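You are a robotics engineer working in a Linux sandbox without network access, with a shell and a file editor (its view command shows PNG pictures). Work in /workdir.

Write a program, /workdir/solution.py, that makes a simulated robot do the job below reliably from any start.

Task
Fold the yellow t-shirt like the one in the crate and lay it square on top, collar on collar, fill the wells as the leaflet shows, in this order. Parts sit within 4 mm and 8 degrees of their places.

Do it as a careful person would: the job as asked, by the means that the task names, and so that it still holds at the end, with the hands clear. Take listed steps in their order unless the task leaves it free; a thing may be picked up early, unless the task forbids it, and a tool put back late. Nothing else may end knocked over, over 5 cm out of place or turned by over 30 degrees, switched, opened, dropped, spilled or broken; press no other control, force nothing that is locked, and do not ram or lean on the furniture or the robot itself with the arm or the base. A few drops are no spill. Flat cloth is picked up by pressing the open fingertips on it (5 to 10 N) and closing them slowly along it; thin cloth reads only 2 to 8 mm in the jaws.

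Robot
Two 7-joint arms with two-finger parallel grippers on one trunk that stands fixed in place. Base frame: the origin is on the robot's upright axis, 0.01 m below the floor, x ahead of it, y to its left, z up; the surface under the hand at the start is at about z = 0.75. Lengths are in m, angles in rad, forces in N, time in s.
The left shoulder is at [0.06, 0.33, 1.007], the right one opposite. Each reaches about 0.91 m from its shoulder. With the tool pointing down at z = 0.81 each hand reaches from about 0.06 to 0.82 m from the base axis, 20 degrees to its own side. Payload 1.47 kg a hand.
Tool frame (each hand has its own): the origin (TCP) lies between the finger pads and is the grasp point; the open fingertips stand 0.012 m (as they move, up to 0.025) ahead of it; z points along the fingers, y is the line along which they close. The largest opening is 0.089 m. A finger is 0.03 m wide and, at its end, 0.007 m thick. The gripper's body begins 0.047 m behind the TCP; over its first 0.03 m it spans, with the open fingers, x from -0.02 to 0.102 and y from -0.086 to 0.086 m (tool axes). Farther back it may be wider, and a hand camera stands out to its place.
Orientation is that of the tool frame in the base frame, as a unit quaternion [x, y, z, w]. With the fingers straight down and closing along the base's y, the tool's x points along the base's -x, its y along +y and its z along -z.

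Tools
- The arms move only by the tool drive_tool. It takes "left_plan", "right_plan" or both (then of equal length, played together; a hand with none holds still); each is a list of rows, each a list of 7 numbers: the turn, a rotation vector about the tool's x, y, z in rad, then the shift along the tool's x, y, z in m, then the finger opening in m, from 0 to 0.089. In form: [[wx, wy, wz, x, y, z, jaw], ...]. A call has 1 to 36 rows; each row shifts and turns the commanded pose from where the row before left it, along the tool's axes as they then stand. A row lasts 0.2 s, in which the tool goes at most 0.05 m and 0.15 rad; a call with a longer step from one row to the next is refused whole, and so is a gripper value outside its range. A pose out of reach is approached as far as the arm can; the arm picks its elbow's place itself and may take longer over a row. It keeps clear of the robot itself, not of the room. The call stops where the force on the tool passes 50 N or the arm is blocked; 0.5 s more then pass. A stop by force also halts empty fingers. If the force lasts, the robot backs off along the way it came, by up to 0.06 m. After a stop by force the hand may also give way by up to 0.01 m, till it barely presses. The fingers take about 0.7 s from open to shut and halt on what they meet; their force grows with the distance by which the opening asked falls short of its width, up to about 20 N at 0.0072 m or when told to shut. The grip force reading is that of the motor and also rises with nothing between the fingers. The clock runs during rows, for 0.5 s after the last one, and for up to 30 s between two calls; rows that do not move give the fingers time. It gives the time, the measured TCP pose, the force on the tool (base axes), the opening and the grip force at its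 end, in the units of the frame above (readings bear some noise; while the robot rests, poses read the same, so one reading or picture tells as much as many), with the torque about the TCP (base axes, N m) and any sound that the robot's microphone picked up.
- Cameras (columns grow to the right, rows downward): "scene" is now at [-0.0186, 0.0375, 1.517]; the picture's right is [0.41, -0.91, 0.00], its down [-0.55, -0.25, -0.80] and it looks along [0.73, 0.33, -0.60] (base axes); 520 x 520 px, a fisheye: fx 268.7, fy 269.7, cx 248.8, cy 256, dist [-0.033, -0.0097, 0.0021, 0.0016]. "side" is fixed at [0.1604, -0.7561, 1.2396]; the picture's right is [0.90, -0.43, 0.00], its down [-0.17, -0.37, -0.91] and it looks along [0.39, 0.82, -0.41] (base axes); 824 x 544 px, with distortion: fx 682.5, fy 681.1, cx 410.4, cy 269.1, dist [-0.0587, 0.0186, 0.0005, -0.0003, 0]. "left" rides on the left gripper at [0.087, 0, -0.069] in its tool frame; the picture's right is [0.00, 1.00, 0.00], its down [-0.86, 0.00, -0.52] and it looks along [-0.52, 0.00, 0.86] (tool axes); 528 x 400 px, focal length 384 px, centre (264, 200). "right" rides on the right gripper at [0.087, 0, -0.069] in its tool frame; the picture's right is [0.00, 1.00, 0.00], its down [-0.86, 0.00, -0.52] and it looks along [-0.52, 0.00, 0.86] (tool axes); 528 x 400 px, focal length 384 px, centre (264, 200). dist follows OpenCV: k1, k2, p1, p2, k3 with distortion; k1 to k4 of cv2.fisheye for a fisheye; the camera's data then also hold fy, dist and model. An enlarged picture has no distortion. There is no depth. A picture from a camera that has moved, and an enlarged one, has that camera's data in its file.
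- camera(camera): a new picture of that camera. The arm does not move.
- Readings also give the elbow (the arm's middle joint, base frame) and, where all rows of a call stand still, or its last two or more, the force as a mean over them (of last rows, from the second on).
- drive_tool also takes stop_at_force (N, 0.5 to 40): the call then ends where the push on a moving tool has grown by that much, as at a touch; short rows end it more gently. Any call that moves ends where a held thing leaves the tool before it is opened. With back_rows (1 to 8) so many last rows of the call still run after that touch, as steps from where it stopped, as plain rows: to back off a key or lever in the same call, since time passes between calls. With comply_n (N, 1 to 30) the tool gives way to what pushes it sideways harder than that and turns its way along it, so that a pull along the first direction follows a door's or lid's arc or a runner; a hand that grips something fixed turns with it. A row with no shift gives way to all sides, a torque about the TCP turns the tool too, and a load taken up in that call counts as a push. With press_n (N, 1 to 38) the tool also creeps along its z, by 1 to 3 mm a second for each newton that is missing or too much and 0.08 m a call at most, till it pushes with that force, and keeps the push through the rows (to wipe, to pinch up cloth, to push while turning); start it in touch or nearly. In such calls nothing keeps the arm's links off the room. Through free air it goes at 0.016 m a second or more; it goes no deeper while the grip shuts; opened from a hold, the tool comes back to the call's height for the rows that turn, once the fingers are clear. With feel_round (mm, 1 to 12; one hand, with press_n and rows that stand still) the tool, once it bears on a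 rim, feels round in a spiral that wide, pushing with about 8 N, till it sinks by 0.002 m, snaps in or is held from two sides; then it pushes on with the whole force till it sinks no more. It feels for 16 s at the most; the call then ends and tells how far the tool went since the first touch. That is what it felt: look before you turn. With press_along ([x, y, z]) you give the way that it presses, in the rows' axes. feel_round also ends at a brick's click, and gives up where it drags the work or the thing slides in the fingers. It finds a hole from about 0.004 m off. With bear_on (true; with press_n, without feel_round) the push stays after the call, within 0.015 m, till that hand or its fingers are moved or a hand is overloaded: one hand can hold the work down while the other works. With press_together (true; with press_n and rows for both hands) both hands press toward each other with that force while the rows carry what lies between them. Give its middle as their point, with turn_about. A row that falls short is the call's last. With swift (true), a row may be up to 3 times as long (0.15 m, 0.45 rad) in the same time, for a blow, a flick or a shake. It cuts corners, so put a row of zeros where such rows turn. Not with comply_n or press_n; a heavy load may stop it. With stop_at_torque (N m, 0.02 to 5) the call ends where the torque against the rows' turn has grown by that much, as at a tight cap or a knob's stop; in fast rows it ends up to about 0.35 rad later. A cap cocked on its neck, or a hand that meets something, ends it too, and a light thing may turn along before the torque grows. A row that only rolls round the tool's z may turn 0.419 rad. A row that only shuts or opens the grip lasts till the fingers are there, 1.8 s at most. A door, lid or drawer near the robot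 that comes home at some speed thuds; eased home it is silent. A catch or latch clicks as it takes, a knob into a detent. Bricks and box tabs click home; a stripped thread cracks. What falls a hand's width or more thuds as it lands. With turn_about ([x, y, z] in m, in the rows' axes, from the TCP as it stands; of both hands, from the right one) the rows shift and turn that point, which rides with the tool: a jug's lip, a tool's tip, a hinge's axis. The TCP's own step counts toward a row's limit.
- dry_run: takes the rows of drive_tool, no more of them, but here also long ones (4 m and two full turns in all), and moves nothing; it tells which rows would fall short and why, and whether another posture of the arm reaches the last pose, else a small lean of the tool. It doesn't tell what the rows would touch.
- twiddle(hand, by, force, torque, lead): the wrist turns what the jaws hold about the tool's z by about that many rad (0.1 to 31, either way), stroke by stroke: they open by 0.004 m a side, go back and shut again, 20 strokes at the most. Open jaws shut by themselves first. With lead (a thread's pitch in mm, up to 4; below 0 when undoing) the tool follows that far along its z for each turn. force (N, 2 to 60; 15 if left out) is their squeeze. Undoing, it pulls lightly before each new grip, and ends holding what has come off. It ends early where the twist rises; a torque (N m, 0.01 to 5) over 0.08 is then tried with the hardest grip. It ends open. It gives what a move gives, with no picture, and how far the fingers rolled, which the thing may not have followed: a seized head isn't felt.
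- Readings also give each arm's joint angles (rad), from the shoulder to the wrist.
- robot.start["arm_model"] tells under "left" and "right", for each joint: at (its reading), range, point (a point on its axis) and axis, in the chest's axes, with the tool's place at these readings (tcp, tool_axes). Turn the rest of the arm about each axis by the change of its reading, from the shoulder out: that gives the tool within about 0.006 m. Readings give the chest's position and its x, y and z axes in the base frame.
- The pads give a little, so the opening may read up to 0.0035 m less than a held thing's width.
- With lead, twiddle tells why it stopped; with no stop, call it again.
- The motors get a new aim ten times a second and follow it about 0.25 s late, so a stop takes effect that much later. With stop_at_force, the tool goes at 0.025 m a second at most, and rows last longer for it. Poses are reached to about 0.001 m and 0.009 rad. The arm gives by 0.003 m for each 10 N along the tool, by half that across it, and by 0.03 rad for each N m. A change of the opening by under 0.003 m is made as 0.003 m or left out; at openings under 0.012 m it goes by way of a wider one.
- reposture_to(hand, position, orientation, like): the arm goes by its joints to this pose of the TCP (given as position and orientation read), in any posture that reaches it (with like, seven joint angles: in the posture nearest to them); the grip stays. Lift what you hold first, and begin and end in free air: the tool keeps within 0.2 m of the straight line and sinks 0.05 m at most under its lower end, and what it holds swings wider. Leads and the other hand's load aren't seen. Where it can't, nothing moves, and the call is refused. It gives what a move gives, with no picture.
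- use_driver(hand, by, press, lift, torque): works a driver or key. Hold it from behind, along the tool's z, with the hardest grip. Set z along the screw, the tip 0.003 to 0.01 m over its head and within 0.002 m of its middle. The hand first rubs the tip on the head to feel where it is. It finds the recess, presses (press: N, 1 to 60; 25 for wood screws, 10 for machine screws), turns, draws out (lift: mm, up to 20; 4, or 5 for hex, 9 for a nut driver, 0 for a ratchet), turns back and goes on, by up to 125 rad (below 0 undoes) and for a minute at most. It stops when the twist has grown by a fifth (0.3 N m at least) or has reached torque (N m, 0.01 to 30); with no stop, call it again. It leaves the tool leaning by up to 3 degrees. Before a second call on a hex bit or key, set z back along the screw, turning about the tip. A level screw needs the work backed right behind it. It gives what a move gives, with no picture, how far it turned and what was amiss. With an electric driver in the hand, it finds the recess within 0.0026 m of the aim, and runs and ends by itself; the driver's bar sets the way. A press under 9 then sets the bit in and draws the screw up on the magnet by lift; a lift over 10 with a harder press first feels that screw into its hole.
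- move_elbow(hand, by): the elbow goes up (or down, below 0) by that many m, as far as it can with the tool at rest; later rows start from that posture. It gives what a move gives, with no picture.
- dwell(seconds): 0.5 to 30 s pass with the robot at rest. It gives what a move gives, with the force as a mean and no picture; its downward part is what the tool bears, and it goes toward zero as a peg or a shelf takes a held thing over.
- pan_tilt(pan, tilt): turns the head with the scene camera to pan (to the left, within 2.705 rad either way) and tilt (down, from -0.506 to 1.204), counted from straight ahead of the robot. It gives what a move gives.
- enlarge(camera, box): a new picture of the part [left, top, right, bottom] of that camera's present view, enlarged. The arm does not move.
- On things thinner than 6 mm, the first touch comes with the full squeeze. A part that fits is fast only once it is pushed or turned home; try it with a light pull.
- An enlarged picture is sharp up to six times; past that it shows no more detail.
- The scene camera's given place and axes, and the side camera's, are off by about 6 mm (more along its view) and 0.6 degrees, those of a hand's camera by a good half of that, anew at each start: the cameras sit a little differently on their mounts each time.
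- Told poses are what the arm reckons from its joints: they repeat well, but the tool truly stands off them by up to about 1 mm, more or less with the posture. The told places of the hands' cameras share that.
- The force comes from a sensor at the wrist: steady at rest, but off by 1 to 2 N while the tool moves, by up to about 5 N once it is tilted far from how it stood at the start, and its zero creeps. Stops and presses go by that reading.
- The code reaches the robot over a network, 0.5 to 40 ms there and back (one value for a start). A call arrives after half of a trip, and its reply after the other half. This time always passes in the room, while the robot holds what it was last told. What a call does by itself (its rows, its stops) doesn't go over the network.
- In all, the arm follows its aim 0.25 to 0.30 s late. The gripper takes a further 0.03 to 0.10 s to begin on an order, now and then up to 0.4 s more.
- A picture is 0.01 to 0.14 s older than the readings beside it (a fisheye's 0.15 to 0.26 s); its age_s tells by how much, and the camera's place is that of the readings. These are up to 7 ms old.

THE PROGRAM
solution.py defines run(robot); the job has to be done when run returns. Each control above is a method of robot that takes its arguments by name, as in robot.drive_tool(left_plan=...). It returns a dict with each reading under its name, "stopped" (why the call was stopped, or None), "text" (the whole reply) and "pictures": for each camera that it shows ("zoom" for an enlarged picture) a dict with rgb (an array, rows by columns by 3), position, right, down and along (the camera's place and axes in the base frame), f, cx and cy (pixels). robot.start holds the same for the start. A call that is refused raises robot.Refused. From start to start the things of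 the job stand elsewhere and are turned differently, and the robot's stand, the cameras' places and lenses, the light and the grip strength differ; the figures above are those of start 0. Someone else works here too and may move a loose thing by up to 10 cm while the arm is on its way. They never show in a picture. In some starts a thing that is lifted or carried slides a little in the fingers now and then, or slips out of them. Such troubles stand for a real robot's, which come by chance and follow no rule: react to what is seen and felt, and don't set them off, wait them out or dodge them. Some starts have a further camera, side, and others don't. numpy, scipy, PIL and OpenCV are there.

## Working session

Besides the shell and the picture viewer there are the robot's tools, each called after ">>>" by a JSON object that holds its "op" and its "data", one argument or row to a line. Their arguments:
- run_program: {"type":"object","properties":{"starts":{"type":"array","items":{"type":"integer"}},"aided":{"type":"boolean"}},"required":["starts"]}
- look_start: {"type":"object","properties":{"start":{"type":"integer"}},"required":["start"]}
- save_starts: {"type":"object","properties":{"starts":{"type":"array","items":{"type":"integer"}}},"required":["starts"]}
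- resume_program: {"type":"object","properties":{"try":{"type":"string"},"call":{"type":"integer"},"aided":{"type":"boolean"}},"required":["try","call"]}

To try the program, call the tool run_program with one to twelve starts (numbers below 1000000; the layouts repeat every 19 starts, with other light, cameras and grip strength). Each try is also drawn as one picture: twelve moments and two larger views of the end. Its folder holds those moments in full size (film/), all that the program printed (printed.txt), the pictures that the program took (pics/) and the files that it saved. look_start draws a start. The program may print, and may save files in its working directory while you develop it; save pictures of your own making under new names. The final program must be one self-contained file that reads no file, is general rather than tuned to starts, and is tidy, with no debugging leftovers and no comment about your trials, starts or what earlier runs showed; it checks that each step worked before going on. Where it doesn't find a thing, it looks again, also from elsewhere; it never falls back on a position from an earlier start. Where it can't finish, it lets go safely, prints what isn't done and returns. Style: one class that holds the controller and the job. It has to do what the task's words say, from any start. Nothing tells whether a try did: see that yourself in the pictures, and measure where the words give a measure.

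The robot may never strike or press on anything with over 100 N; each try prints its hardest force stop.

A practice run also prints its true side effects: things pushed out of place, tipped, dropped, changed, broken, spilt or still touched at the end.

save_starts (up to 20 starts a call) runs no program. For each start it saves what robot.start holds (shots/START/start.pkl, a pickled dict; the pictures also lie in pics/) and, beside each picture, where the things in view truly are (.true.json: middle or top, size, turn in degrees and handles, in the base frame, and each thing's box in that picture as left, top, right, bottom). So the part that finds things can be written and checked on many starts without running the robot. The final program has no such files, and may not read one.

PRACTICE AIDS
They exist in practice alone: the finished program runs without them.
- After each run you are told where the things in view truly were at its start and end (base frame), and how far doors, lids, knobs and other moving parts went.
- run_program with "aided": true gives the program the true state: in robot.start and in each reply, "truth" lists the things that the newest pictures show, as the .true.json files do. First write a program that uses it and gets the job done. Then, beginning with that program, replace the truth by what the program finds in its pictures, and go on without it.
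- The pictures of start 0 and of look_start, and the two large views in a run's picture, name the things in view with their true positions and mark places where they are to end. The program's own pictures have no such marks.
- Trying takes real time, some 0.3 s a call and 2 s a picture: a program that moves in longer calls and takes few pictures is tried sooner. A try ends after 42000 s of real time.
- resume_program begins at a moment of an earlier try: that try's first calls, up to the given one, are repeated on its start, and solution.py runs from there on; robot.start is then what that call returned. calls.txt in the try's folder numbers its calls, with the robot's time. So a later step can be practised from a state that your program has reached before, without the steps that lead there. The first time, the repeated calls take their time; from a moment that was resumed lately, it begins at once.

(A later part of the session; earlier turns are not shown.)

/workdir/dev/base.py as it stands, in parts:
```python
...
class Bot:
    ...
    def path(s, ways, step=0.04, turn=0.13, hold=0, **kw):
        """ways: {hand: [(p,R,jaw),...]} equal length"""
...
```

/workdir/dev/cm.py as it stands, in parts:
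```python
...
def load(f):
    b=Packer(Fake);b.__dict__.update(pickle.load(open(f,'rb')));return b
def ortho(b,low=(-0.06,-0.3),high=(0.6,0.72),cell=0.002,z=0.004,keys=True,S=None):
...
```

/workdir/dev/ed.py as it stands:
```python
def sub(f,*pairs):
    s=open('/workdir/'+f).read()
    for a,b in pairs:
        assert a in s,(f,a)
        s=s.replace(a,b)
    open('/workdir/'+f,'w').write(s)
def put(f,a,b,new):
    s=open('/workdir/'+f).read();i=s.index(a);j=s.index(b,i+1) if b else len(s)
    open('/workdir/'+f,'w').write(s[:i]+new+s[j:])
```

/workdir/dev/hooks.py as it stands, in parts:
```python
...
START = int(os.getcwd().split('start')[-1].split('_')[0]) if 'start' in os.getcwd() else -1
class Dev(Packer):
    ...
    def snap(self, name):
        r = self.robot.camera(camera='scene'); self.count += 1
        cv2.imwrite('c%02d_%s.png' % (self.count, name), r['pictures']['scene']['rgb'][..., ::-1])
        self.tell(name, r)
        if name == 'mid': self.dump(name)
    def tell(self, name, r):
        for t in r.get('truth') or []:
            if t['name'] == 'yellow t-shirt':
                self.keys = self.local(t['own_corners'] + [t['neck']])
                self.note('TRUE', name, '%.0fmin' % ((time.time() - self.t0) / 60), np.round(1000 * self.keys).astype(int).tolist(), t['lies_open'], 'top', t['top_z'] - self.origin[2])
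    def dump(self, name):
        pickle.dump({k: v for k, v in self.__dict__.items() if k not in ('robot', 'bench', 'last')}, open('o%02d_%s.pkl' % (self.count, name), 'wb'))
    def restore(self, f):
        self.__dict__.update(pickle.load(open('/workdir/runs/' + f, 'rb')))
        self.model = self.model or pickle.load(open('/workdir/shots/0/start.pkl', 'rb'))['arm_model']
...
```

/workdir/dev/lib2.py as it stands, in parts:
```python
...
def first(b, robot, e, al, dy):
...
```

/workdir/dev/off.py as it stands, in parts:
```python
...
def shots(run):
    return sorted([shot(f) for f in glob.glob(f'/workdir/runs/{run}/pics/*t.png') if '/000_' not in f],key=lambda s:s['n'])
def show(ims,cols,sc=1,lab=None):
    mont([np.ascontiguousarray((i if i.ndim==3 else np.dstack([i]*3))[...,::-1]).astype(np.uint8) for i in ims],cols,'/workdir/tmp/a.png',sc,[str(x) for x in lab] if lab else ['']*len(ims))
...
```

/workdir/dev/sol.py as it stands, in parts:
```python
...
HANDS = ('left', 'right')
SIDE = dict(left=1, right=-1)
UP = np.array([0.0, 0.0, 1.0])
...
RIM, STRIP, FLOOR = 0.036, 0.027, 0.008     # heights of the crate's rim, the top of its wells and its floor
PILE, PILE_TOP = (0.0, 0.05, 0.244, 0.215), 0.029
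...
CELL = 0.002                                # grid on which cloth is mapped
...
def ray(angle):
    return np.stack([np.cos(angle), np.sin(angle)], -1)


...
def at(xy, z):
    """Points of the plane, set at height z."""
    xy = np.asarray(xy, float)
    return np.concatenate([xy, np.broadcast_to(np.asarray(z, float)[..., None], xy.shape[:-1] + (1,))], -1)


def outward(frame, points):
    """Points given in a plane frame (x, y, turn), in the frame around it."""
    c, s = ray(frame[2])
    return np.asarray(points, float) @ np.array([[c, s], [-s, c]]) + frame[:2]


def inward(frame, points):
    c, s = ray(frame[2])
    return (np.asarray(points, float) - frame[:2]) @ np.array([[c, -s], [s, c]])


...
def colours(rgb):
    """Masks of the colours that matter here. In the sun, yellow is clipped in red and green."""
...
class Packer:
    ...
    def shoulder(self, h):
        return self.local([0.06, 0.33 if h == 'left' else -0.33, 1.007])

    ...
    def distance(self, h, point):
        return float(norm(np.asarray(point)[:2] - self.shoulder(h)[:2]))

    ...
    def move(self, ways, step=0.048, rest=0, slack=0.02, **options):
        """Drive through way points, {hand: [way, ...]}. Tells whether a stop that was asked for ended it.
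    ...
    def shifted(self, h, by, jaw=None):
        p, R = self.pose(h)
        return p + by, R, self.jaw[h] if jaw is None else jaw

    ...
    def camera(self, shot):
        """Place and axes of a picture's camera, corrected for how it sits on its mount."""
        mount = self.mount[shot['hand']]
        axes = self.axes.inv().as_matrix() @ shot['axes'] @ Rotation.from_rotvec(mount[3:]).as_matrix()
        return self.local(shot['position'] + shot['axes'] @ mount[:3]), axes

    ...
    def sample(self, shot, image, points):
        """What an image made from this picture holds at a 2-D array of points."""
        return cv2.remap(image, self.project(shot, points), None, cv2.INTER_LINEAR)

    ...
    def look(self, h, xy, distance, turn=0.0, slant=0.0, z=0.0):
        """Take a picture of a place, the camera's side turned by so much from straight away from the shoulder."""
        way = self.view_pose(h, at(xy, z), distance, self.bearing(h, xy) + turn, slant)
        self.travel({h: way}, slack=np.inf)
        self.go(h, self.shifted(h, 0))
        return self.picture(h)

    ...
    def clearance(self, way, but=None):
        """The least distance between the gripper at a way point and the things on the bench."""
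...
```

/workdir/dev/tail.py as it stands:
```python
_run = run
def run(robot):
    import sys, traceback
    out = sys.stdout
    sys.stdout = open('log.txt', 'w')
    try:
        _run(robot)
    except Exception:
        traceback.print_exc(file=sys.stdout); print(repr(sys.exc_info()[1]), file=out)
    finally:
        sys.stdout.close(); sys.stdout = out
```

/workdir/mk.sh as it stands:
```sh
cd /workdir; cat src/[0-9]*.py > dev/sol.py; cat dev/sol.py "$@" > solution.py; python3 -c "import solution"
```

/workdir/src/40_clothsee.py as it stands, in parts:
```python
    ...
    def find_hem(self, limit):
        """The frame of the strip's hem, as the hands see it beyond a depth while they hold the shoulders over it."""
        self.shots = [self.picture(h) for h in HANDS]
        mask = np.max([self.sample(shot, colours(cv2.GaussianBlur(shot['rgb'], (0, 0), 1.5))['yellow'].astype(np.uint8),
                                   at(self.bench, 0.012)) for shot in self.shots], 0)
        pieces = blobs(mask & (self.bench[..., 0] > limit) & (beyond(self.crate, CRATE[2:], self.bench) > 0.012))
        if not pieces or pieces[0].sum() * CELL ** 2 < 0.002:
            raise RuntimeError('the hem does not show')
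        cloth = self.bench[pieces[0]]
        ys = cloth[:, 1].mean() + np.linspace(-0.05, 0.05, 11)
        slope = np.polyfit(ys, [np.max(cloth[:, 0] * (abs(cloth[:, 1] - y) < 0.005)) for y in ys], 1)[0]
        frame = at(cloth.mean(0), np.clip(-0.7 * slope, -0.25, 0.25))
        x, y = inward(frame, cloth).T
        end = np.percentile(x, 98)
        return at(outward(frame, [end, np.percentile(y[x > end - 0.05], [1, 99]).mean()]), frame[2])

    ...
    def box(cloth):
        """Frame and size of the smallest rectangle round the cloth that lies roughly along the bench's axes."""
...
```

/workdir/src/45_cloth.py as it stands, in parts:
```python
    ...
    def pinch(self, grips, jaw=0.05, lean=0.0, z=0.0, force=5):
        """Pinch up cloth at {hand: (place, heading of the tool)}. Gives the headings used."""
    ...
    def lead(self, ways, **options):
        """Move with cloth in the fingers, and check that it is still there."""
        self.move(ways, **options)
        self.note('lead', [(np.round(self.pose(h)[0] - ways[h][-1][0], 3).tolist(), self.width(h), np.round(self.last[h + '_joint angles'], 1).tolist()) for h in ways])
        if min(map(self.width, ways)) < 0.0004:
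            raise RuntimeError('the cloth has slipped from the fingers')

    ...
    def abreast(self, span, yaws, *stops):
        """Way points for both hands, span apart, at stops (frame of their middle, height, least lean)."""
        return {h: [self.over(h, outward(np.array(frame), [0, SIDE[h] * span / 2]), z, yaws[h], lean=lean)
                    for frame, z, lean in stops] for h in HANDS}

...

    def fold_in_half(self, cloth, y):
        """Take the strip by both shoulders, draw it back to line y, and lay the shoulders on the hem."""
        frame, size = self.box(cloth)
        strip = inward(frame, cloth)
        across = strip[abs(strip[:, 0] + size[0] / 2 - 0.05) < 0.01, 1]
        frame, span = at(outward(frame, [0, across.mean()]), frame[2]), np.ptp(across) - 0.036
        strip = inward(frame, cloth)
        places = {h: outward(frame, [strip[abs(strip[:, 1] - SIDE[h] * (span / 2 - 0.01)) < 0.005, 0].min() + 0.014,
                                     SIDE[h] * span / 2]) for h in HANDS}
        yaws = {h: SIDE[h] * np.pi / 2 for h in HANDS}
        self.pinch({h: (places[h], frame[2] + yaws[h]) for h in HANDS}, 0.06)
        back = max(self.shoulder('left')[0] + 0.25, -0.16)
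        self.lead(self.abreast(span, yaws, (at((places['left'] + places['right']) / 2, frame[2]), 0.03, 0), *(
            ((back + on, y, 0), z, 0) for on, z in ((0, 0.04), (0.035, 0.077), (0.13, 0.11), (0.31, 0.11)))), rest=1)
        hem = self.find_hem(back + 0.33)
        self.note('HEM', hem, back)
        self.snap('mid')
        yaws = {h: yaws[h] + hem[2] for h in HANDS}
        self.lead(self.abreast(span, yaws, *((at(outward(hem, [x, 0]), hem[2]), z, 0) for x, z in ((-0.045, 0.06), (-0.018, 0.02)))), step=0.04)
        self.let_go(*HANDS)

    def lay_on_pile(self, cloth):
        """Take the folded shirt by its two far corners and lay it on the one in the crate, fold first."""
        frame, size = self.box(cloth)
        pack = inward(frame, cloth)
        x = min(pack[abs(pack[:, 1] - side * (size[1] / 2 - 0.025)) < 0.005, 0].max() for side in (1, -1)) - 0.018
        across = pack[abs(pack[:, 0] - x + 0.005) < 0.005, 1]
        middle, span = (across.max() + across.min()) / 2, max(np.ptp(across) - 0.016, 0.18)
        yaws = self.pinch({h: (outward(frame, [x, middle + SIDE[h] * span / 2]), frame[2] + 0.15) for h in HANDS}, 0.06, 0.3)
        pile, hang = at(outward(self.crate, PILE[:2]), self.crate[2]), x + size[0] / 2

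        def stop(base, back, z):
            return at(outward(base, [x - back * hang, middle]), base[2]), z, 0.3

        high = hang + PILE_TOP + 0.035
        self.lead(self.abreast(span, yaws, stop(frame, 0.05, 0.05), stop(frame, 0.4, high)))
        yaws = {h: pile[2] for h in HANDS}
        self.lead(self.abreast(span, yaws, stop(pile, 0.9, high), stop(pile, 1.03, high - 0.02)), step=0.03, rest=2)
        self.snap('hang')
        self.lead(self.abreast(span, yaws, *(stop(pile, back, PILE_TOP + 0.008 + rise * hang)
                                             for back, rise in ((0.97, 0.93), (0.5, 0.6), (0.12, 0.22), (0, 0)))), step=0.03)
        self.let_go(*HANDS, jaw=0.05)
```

View /workdir/tmp/a.png

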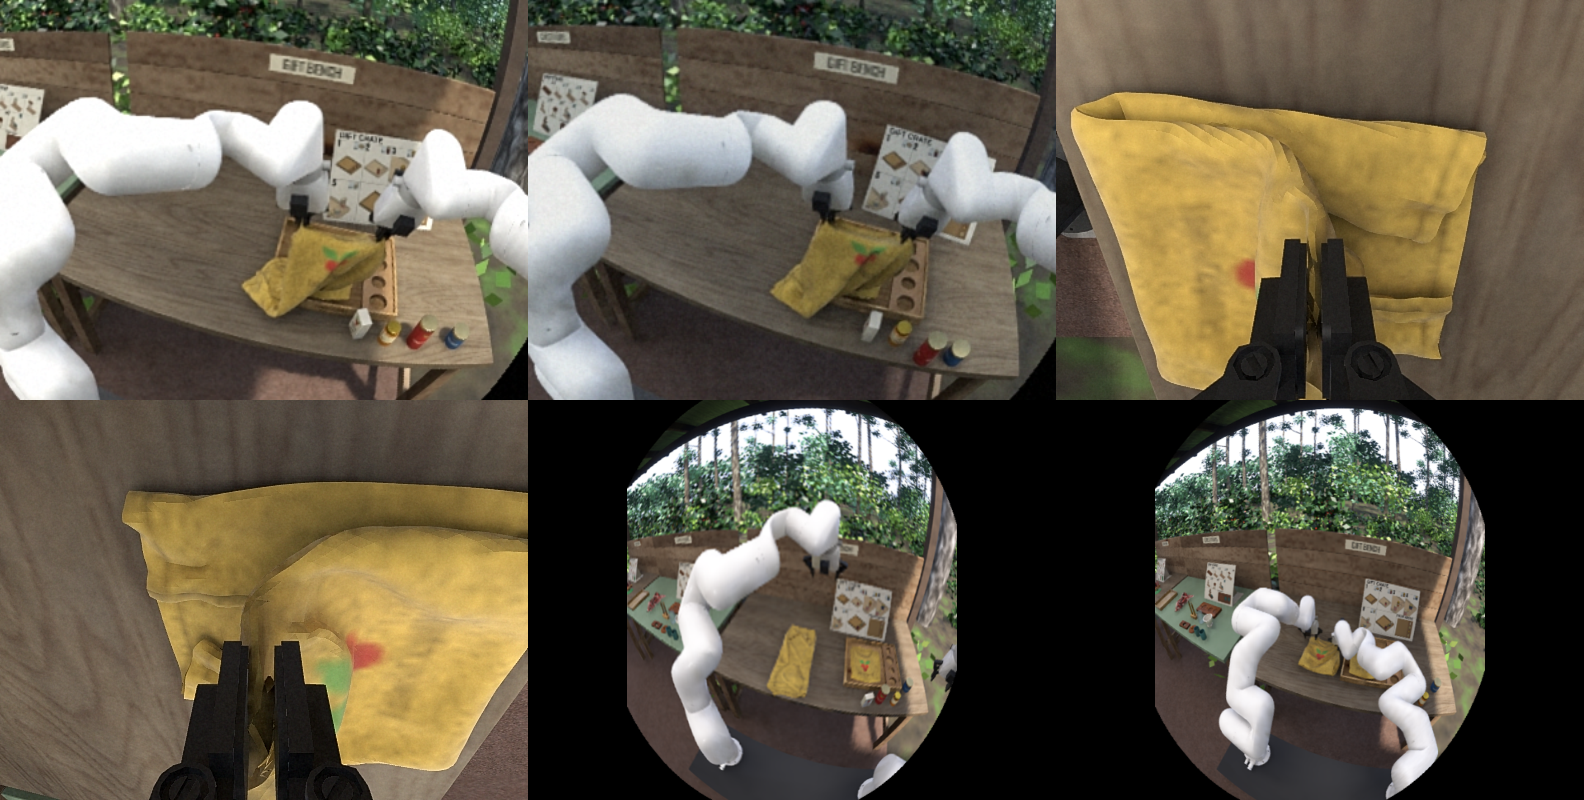

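```bash
cd /workdir
cat > tmp/e.py <<'E'
import sys;sys.path.insert(0,'dev')
from ed import *
put('src/45_cloth.py','    def lay_on_pile',None,'''    def lay_on_pile(self, cloth):
        """Take the folded shirt by the corners of its fold and lay it on the one in the crate, collar first."""
        frame, size = self.box(cloth)
        span, yaws = self.pinch_near_end(cloth, 0.03, 0.006, 0.05)
        pile, hang = at(outward(self.crate, PILE[:2]), self.crate[2]), size[0] - 0.03

        def stop(base, x, z):
            return at(outward(base, [size[0] / 2 + x, 0]), base[2]), z, 0.0

        high = hang + RIM + 0.03
        self.lead(self.abreast(span, yaws, stop(frame, -hang, 0.04), stop(frame, -0.5 * hang, high)), step=0.04)
        self.lead(self.abreast(span, yaws, stop(pile, -0.03, high), stop(pile, 0.0, high)), step=0.04, rest=2, slack=0.04)
        self.snap('hang')
        self.lead(self.abreast(span, yaws, *(stop(pile, -back * hang, PILE_TOP + 0.012 + rise * hang)
                                             for back, rise in ((0.02, 1), (0.25, 0.82), (0.6, 0.5), (0.95, 0.12), (1, 0)))), step=0.03)
        self.holding.clear()
        back = at(-ray(pile[2]), 0.0)
        self.move({h: [self.shifted(h, back * x + UP * z, 0.026) for x, z in ((0.005, 0.006), (0.01, 0.008), (0.045, 0.008), (0.045, 0.09))]
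                   for h in HANDS}, 0.03)
''')
put('src/45_cloth.py','    def fold_in_half','        back = max(','''    def pinch_near_end(self, cloth, inset, depth, jaw):
        """Pinch both near corners of the cloth, so far from its sides and its end. Gives the hands' span and headings."""
        frame, size = self.box(cloth)
        x, y = inward(frame, cloth).T
        across = y[abs(x + size[0] / 2 - 0.05) < 0.01]
        span, yaws = np.ptp(across) - 2 * inset, {h: SIDE[h] * np.pi / 2 for h in HANDS}
        lines = {h: across.mean() + SIDE[h] * span / 2 for h in HANDS}
        self.pinch({h: (outward(frame, [x[abs(y - lines[h] + SIDE[h] * 0.01) < 0.005].min() + depth, lines[h]]), frame[2] + yaws[h])
                    for h in HANDS}, jaw)
        return span, yaws

    def fold_in_half(self, cloth, y):
        """Take the strip by both shoulders, draw it back to line y, and lay the shoulders on the hem."""
        span, yaws = self.pinch_near_end(cloth, 0.018, 0.014, 0.06)
        self.lead({h: [self.shifted(h, UP * 0.025)] for h in HANDS})
''')
sub('src/45_cloth.py',("(at((places['left'] + places['right']) / 2, frame[2]), 0.03, 0), *(","*("))
sub('src/40_clothsee.py',("""        if not pieces or pieces[0].sum() * CELL ** 2 < 0.002:
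            raise RuntimeError('the hem does not show')
        cloth = self.bench[pieces[0]]
""","""        pieces = [piece for piece in pieces if piece.sum() * CELL ** 2 > 0.0005]
        if not pieces:
            raise RuntimeError('the hem does not show')
        cloth = self.bench[np.any(pieces, 0)]
"""))
E
python tmp/e.py
cat > dev/d4.py <<'E'

def run(robot):
    b = Dev(robot); k = START % 12
    b.restore('026_start%d/o13_obs.pkl' % START)
    b.lay_on_pile(b.bench[b.cloth])
    p = outward(b.crate, PILE[:2]); b.shots = [b.look('right', p + [0, s * 0.05], 0.5, 0, 0.2 + 0.2 * s) for s in (-1, 1)]; b.count += 1; b.tell('end', robot.camera(camera='right')); b.dump('end')
E
sh mk.sh dev/hooks.py dev/d4.py dev/tail.py
for s in 713 714 717 615 718 518; do t=$(grep BOX runs/026_start$s/log.txt | sed 's/^.\([0-9]*\).*/\1/'); echo $s $t; awk -v t=$t '$2>t-1.2 && $2<t+2' runs/026_start$s/calls.txt | tr '\n' ';'; echo; done
cat > tmp/t.py <<'E'
import sys;sys.path.insert(0,'dev')
from cm import *
for s,bk in ((649,-.16),(713,-.1057),(714,-.1423),(717,-.1356),(615,-.1034),(718,-.0987),(518,-.0855)):
  b=load(f'runs/026_start{s}/o12_mid.pkl');S=dict(zip(HANDS,b.shots));b.picture=lambda h:S[h]
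  print(s,b.find_hem(bk+0.33),b.distance('left',outward(b.crate,[0.118,0.13])))
E
python tmp/t.py
```

```text
713 475
340 474.6 s drive_tool;341 475.4 s drive_tool;342 475.4 s camera;343 475.5 s camera;
714 461
333 460.0 s drive_tool;334 460.8 s drive_tool;335 460.8 s camera;336 460.9 s camera;337 462.8 s reposture_to;
717 374
278 373.5 s drive_tool;279 374.3 s drive_tool;280 374.3 s camera;281 374.4 s camera;
615 396
281 395.8 s drive_tool;282 396.5 s drive_tool;283 396.6 s camera;284 396.6 s camera;
718 388
281 387.5 s drive_tool;282 387.6 s camera;283 387.6 s camera;284 389.6 s reposture_to;
518 404
280 403.6 s drive_tool;281 403.6 s camera;282 403.6 s camera;
649 [0.2439 0.3973 0.0013] 0.9277966940835249
713 [0.3167 0.2957 0.0229] 0.8828872295504934
714 [0.2783 0.2892 0.0064] 0.8846481254819778
717 [0.2742 0.2883 0.0471] 0.8699701232335908
615 [0.315  0.2741 0.0255] 0.8710572092795384
718 [0.3303 0.2737 0.0573] 0.8681433342541834
518 [ 0.3446  0.3044 -0.0649] 0.9017748349294861
```

>>> {"op": "resume_program", "data": {
  "try": "026_start717",
  "call": 281,
  "aided": true
}}

```text
start 717: the program ran to its end; ended at 417 s after 26 calls; force stops 0; side effects: none; picture: runs/027_start717/film.png
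truly, at the start (base frame, m): yellow t-shirt middle [0.624, 0.377, 0.772], its own corners (two of the hem, then the upper outer ends) [[0.581, 0.337, 0.751], [0.589, 0.39, 0.747], [0.645, 0.349, 0.747], [0.572, 0.514, 0.753]], the middle of its top edge [0.648, 0.427, 0.747], 20% lying open; coffee tin middle [0.472, -0.267, 0.793], turned 8.0 degrees; honey jar middle [0.559, 0.149, 0.778], turned 93.0 degrees; nut tin middle [0.564, -0.444, 0.773], turned 86.0 degrees; soap carton middle [0.476, -0.149, 0.78], turned 85.0 degrees; folded yellow t-shirt middle [0.709, -0.148, 0.764], turned -93.0 degrees; gift crate middle [0.71, -0.198, 0.763], turned -92.0 degrees
truly, at the end (base frame, m): yellow t-shirt middle [0.723, -0.148, 0.786], its own corners (two of the hem, then the upper outer ends) [[0.814, -0.104, 0.78], [0.825, -0.25, 0.771], [0.784, -0.169, 0.781], [0.774, -0.152, 0.779]], the middle of its top edge [0.837, -0.147, 0.763], 31% lying open; coffee tin middle [0.472, -0.267, 0.793], turned 8.0 degrees; honey jar middle [0.484, -0.36, 0.778], turned 18.0 degrees; nut tin middle [0.564, -0.444, 0.773], turned 86.0 degrees; soap carton middle [0.476, -0.149, 0.78], turned 85.0 degrees; folded yellow t-shirt middle [0.709, -0.148, 0.764], turned -93.0 degrees; gift crate middle [0.71, -0.198, 0.763], turned -92.0 degrees
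```

```bash
cd /workdir; cat > tmp/t.py <<'E'
import sys;sys.path.insert(0,'dev')
from cm import *
b=load(f'runs/026_start649/o12_mid.pkl')
show([255*colours(cv2.GaussianBlur(s['rgb'],(0,0),1.5))['yellow'] for s in b.shots],2,0.6)
s=b.shots[0]['rgb'];print([s[y-4:y+4,x-4:x+4].mean((0,1)) for x,y in ((300,60),(300,100),(400,110),(490,300),(100,220),(380,170))])
E
python tmp/t.py
```

```text
[array([100.2344,  87.1562,  72.8281]), array([81.3594, 70.9062, 58.4219]), array([91.8594, 79.875 , 65.4375]), array([97.0156, 84.625 , 70.7969]), array([188.3594, 154.4688,  79.2188]), array([196.4219, 161.6562,  79.1562])]
```

```bash
cd /workdir; cat runs/027_start717/log.txt | cut -c1-220; cat > dev/end.py <<'E'
import sys;sys.path.insert(0,'/workdir/dev')
from cm import *
ims=[];lab=[]
for d in sys.argv[1:]:
  for d in sorted(glob.glob(f'/workdir/runs/{d}')):
    for f in sorted(glob.glob(d+'/c*hang.png'))[:1]: ims.append(cv2.resize(cv2.imread(f)[170:420,200:450,::-1],(400,400)));lab.append(d[-12:])
    for f in sorted(glob.glob(d+'/o*end.pkl')):
        b=load(f);p=outward(b.crate,PILE[:2]);c=0.001
        im=ortho(b,p-0.2,p+0.1999,c,z=0.042,S=b.shots[:1])
        q=((p+0.2-outward(b.crate,np.array(PILE[:2])+np.array([[1,1],[1,-1],[-1,-1],[-1,1]])*np.array(PILE[2:])/2))/c).astype(np.int32)[:,::-1]
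        cv2.polylines(im,[np.ascontiguousarray(q)],True,(0,0,255),1);ims.append(im);lab.append(d[-12:])
        ims.append(b.shots[-1]['rgb'][:,64:464]);lab.append('')
show(ims,3,1,lab)
E
python dev/end.py 027_start717
```

```text
[384] touch left [ 0.0011 -0.0002  0.0119] 2.0
[386] touch right [0.0014 0.0012 0.0121] 2.1
[387] pinch {'left': ([0.088, 0.357], [1.6, -0.0], 0.0053), 'right': ([0.094, 0.203], [-1.54, -0.05], 0.0065)}
[391] lead [([0.0, 0.001, -0.004], 0.0053, [-0.0, 0.5, -0.0, 1.2, 0.0, 1.5, 1.5]), ([0.001, -0.0, -0.003], 0.0055, [0.8, 0.8, -0.1, 1.0, 0.1, 0.8, 2.3])]
[397] lead [([0.001, -0.0, -0.003], 0.0048, [0.5, 0.9, 0.0, 1.0, -0.0, 0.4, 2.0]), ([-0.0, -0.002, -0.004], 0.0055, [0.2, 0.7, -0.1, 1.0, 0.1, 1.0, 1.7])]
[397] TRUE hang 19min [[392, -89, 56], [412, -218, 49], [394, -154, 104], [404, -139, 121], [431, -128, 55]] 0.1 top 0.29
[400] lead [([0.002, -0.001, 0.002], 0.0043, [0.6, 1.0, 0.1, 1.0, -0.1, 1.2, 2.2]), ([0.001, 0.0, 0.002], 0.0055, [0.3, 0.5, -0.1, 1.8, 0.1, 0.8, 1.8])]
[417] TRUE end 21min [[385, -91, 35], [401, -236, 26], [357, -157, 36], [347, -140, 34], [409, -133, 18]] 0.31 top 0.064
```

View /workdir/tmp/a.png

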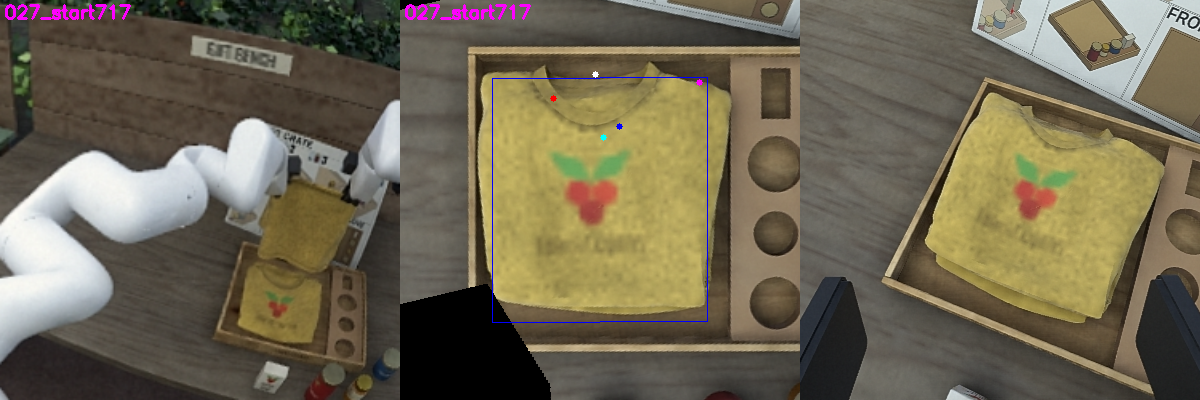

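```bash
cd /workdir
cat > tmp/e.py <<'E'
import sys;sys.path.insert(0,'dev')
from ed import *
put('src/45_cloth.py','        high = hang + RIM','        self.holding.clear()\n        back','''        high = hang + RIM + 0.03
        self.lead(self.abreast(span, yaws, stop(frame, -hang, 0.04), stop(frame, -0.5 * hang, high), stop(pile, -0.03, high), stop(pile, -0.01, high),
                               stop(pile, -0.005, high), *(stop(pile, -0.012 - back * hang, PILE_TOP + 0.012 + rise * hang)
                                 for back, rise in ((-0.02, 1), (0.2, 0.82), (0.6, 0.5), (0.95, 0.12), (1, 0)))), step=0.1)
''')
E
python tmp/e.py; sh mk.sh dev/hooks.py dev/d4.py dev/tail.py
```

```text
(no output)
```

>>> {"op": "resume_program", "data": {
  "try": "026_start717",
  "call": 281,
  "aided": true
}}

```text
start 717: the program ran to its end; ended at 409 s after 22 calls; force stops 0; side effects: none; picture: runs/028_start717/film.png
truly, at the start (base frame, m): yellow t-shirt middle [0.624, 0.377, 0.772], its own corners (two of the hem, then the upper outer ends) [[0.581, 0.337, 0.751], [0.589, 0.39, 0.747], [0.645, 0.349, 0.747], [0.572, 0.514, 0.753]], the middle of its top edge [0.648, 0.427, 0.747], 20% lying open; coffee tin middle [0.472, -0.267, 0.793], turned 8.0 degrees; honey jar middle [0.559, 0.149, 0.778], turned 93.0 degrees; nut tin middle [0.564, -0.444, 0.773], turned 86.0 degrees; soap carton middle [0.476, -0.149, 0.78], turned 85.0 degrees; folded yellow t-shirt middle [0.709, -0.148, 0.764], turned -93.0 degrees; gift crate middle [0.71, -0.198, 0.763], turned -92.0 degrees
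truly, at the end (base frame, m): yellow t-shirt middle [0.708, -0.153, 0.786], its own corners (two of the hem, then the upper outer ends) [[0.797, -0.107, 0.78], [0.813, -0.239, 0.783], [0.776, -0.189, 0.786], [0.763, -0.155, 0.783]], the middle of its top edge [0.825, -0.161, 0.775], 31% lying open; coffee tin middle [0.472, -0.267, 0.793], turned 8.0 degrees; honey jar middle [0.484, -0.36, 0.778], turned 18.0 degrees; nut tin middle [0.564, -0.444, 0.773], turned 86.0 degrees; soap carton middle [0.476, -0.149, 0.78], turned 85.0 degrees; folded yellow t-shirt middle [0.709, -0.148, 0.764], turned -93.0 degrees; gift crate middle [0.71, -0.198, 0.763], turned -92.0 degrees
```

```bash
cd /workdir; cat runs/028_start717/log.txt | cut -c1-220; python dev/end.py 028_start717
```

```text
[383] touch left [ 0.0008 -0.0009  0.0121] 2.0
[385] touch right [0.0005 0.0008 0.0121] 2.0
[386] pinch {'left': ([0.088, 0.357], [1.6, -0.0], 0.0055), 'right': ([0.094, 0.203], [-1.54, -0.05], 0.0065)}
[391] lead [([0.001, 0.0, 0.001], 0.0048, [0.6, 0.9, 0.1, 1.1, -0.1, 1.1, 2.2]), ([0.001, -0.001, 0.003], 0.0053, [0.3, 0.5, -0.2, 1.9, 0.1, 0.8, 1.7])]
[409] TRUE end 3min [[368, -94, 35], [389, -226, 38], [350, -177, 41], [336, -144, 38], [398, -147, 30]] 0.31 top 0.068
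```

View /workdir/tmp/a.png

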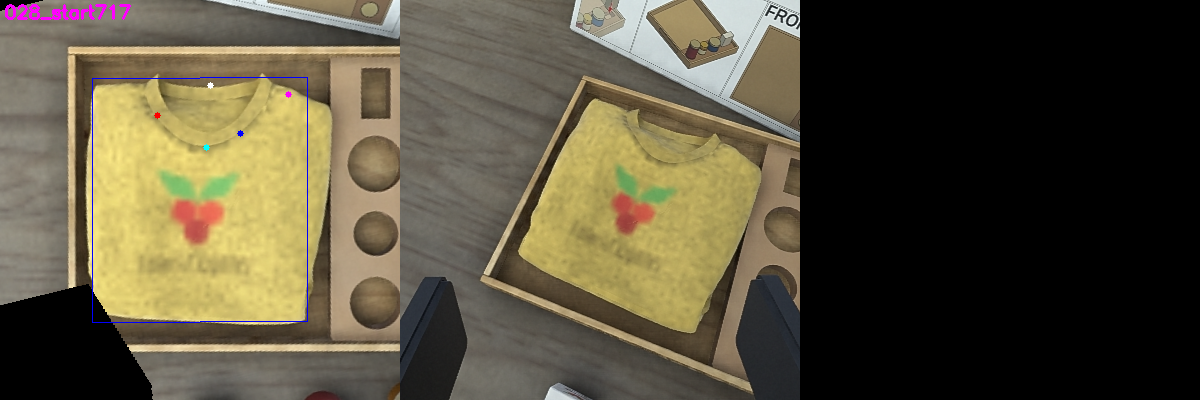

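```bash
cd /workdir; cat dev/truth.py; ls shots | tr '\n' ' '; echo; grep -h "^\[.*grip " runs/02[1-6]_*/log.txt | wc -l; grep "Trying" runs/02[1-6]_*/log.txt | cut -c1-150; grep -B4 -A3 "not in the fingers" runs/025_start406/log.txt; cat > tmp/t.py <<'E'
import sys;sys.path.insert(0,'dev')
from cm import *
print(pickle.load(open('shots/0/start.pkl','rb'))['arm_model']['left']['range'])
b=load(f'runs/026_start649/o12_mid.pkl')
M=[b.sample(s,colours(cv2.GaussianBlur(s['rgb'],(0,0),1.5))['yellow'].astype(np.uint8),at(b.bench,0.012))[::-1,::-1]*255 for s in b.shots]
print(b.keys,[b.camera(s)[0] for s in b.shots])
ims=[cv2.resize(np.dstack([m]*3),(520,290)) for m in M]
ims=[np.vstack(ims)[:520]]+[cv2.imread(f'shots/{s}/pics/000_scene.png')[...,::-1] for s in (4,1)]
show(ims,3,1)
for d in sorted(glob.glob('runs/02[0-6]_start*')):
    s=int(d.split('start')[-1])
    if s%19 in (0,1,4,6,9,17):
        F=glob.glob(d+'/o*.pkl')
        if F: b=load(F[0]);print(d,s%19,b.shoulder('left'),b.shoulder('right'),b.crate)
        else: print(d,s%19)
E
python tmp/t.py
```

```text
import json,glob
def truth(i):
    T={}
    for f in glob.glob(f'/workdir/shots/{i}/pics/*.true.json'):
        for t in json.load(open(f))['things']: T[t['name']]=t
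    return T
0 1 10 100 101 102 103 104 105 106 107 108 109 11 110 111 112 113 114 115 116 117 118 119 12 120 121 122 123 124 125 126 127 128 129 13 130 131 132 133 134 135 136 137 138 139 14 15 16 17 18 19 2 3 4 5 6 7 8 9 
90
runs/021_start102/log.txt:Trying again: the coffee tin does not sit in its well
runs/021_start102/log.txt:Trying again: the coffee tin is not where it was
runs/021_start102/log.txt:Trying again: the coffee tin is not where it was
runs/021_start105/log.txt:Trying again: the fingers do not get over the crate's wall
runs/021_start105/log.txt:Trying again: the nut tin is not where it was
runs/021_start108/log.txt:Trying again: the fingers do not get over the crate's wall
runs/021_start108/log.txt:Trying again: stopped in row 4 (right hand): the held thing left the tool; the commanded pose is now the measured one
runs/022_start220/log.txt:Trying again: the honey jar is not in the fingers
runs/024_start240/log.txt:Trying again: the crate is no longer in sight
runs/025_start406/log.txt:Trying again: the honey jar is not in the fingers
runs/025_start470/log.txt:Trying again: stopped in row 6 (right hand): the held thing left the tool; the commanded pose is now the measured one
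runs/026_start648/log.txt:Trying again: stopped in row 5 (right hand): the held thing left the tool; the commanded pose is now the measured one
runs/026_start713/log.txt:Trying again: the honey jar is not in the fingers
[0] {'end': 0.03, 'strokes': (-0.075, 0.075), 'order': 1, 'stroke': 1, 'rounds': 4}
[109] top honey jar 0.8087
[113] top honey jar 0.7982
[118] grip honey jar right 0.5236 0.0 [ 0.0002 -0.0001  0.    ] 0.0391 0.1
Trying again: the honey jar is not in the fingers
[159] top honey jar 0.8101
[161] top honey jar 0.7955
[166] grip honey jar right 0.7854 0.0 [-0.0001 -0.0001  0.    ] 0.0437 16.4
[[-3.05433, 3.05433], [-2.02458, 2.05949], [-3.05433, 3.05433], [-0.05236, 3.15905], [-3.05433, 3.05433], [-1.65806, 3.10669], [-3.05433, 3.05433]]
[[0.2164 0.3298 0.0061]
 [0.2439 0.2771 0.0181]
 [0.1764 0.3234 0.0181]
 [0.1398 0.285  0.0461]
 [0.1347 0.2989 0.1161]] [array([0.1495, 0.4838, 0.2082]), array([0.1298, 0.1238, 0.1819])]
runs/020_start101 6
runs/020_start104 9
runs/020_start112 17
runs/020_start114 0
runs/020_start115 1
runs/020_start118 4
runs/022_start218 9 [-0.3535  0.1808  0.2664] [-0.3218 -0.4784  0.2664] [ 0.2833 -0.1891  0.0029]
runs/023_start245 17
runs/023_start247 0 [-0.2959  0.237   0.2579] [-0.355  -0.4204  0.2579] [ 0.2829 -0.1886  0.0063]
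runs/023_start275 9 [-0.3545  0.185   0.2722] [-0.3221 -0.4742  0.2722] [ 0.2836 -0.1841  0.0051]
runs/025_start342 0 [-0.2946  0.2426  0.2589] [-0.3564 -0.4145  0.2589] [ 0.2835 -0.1848 -0.0017]
```

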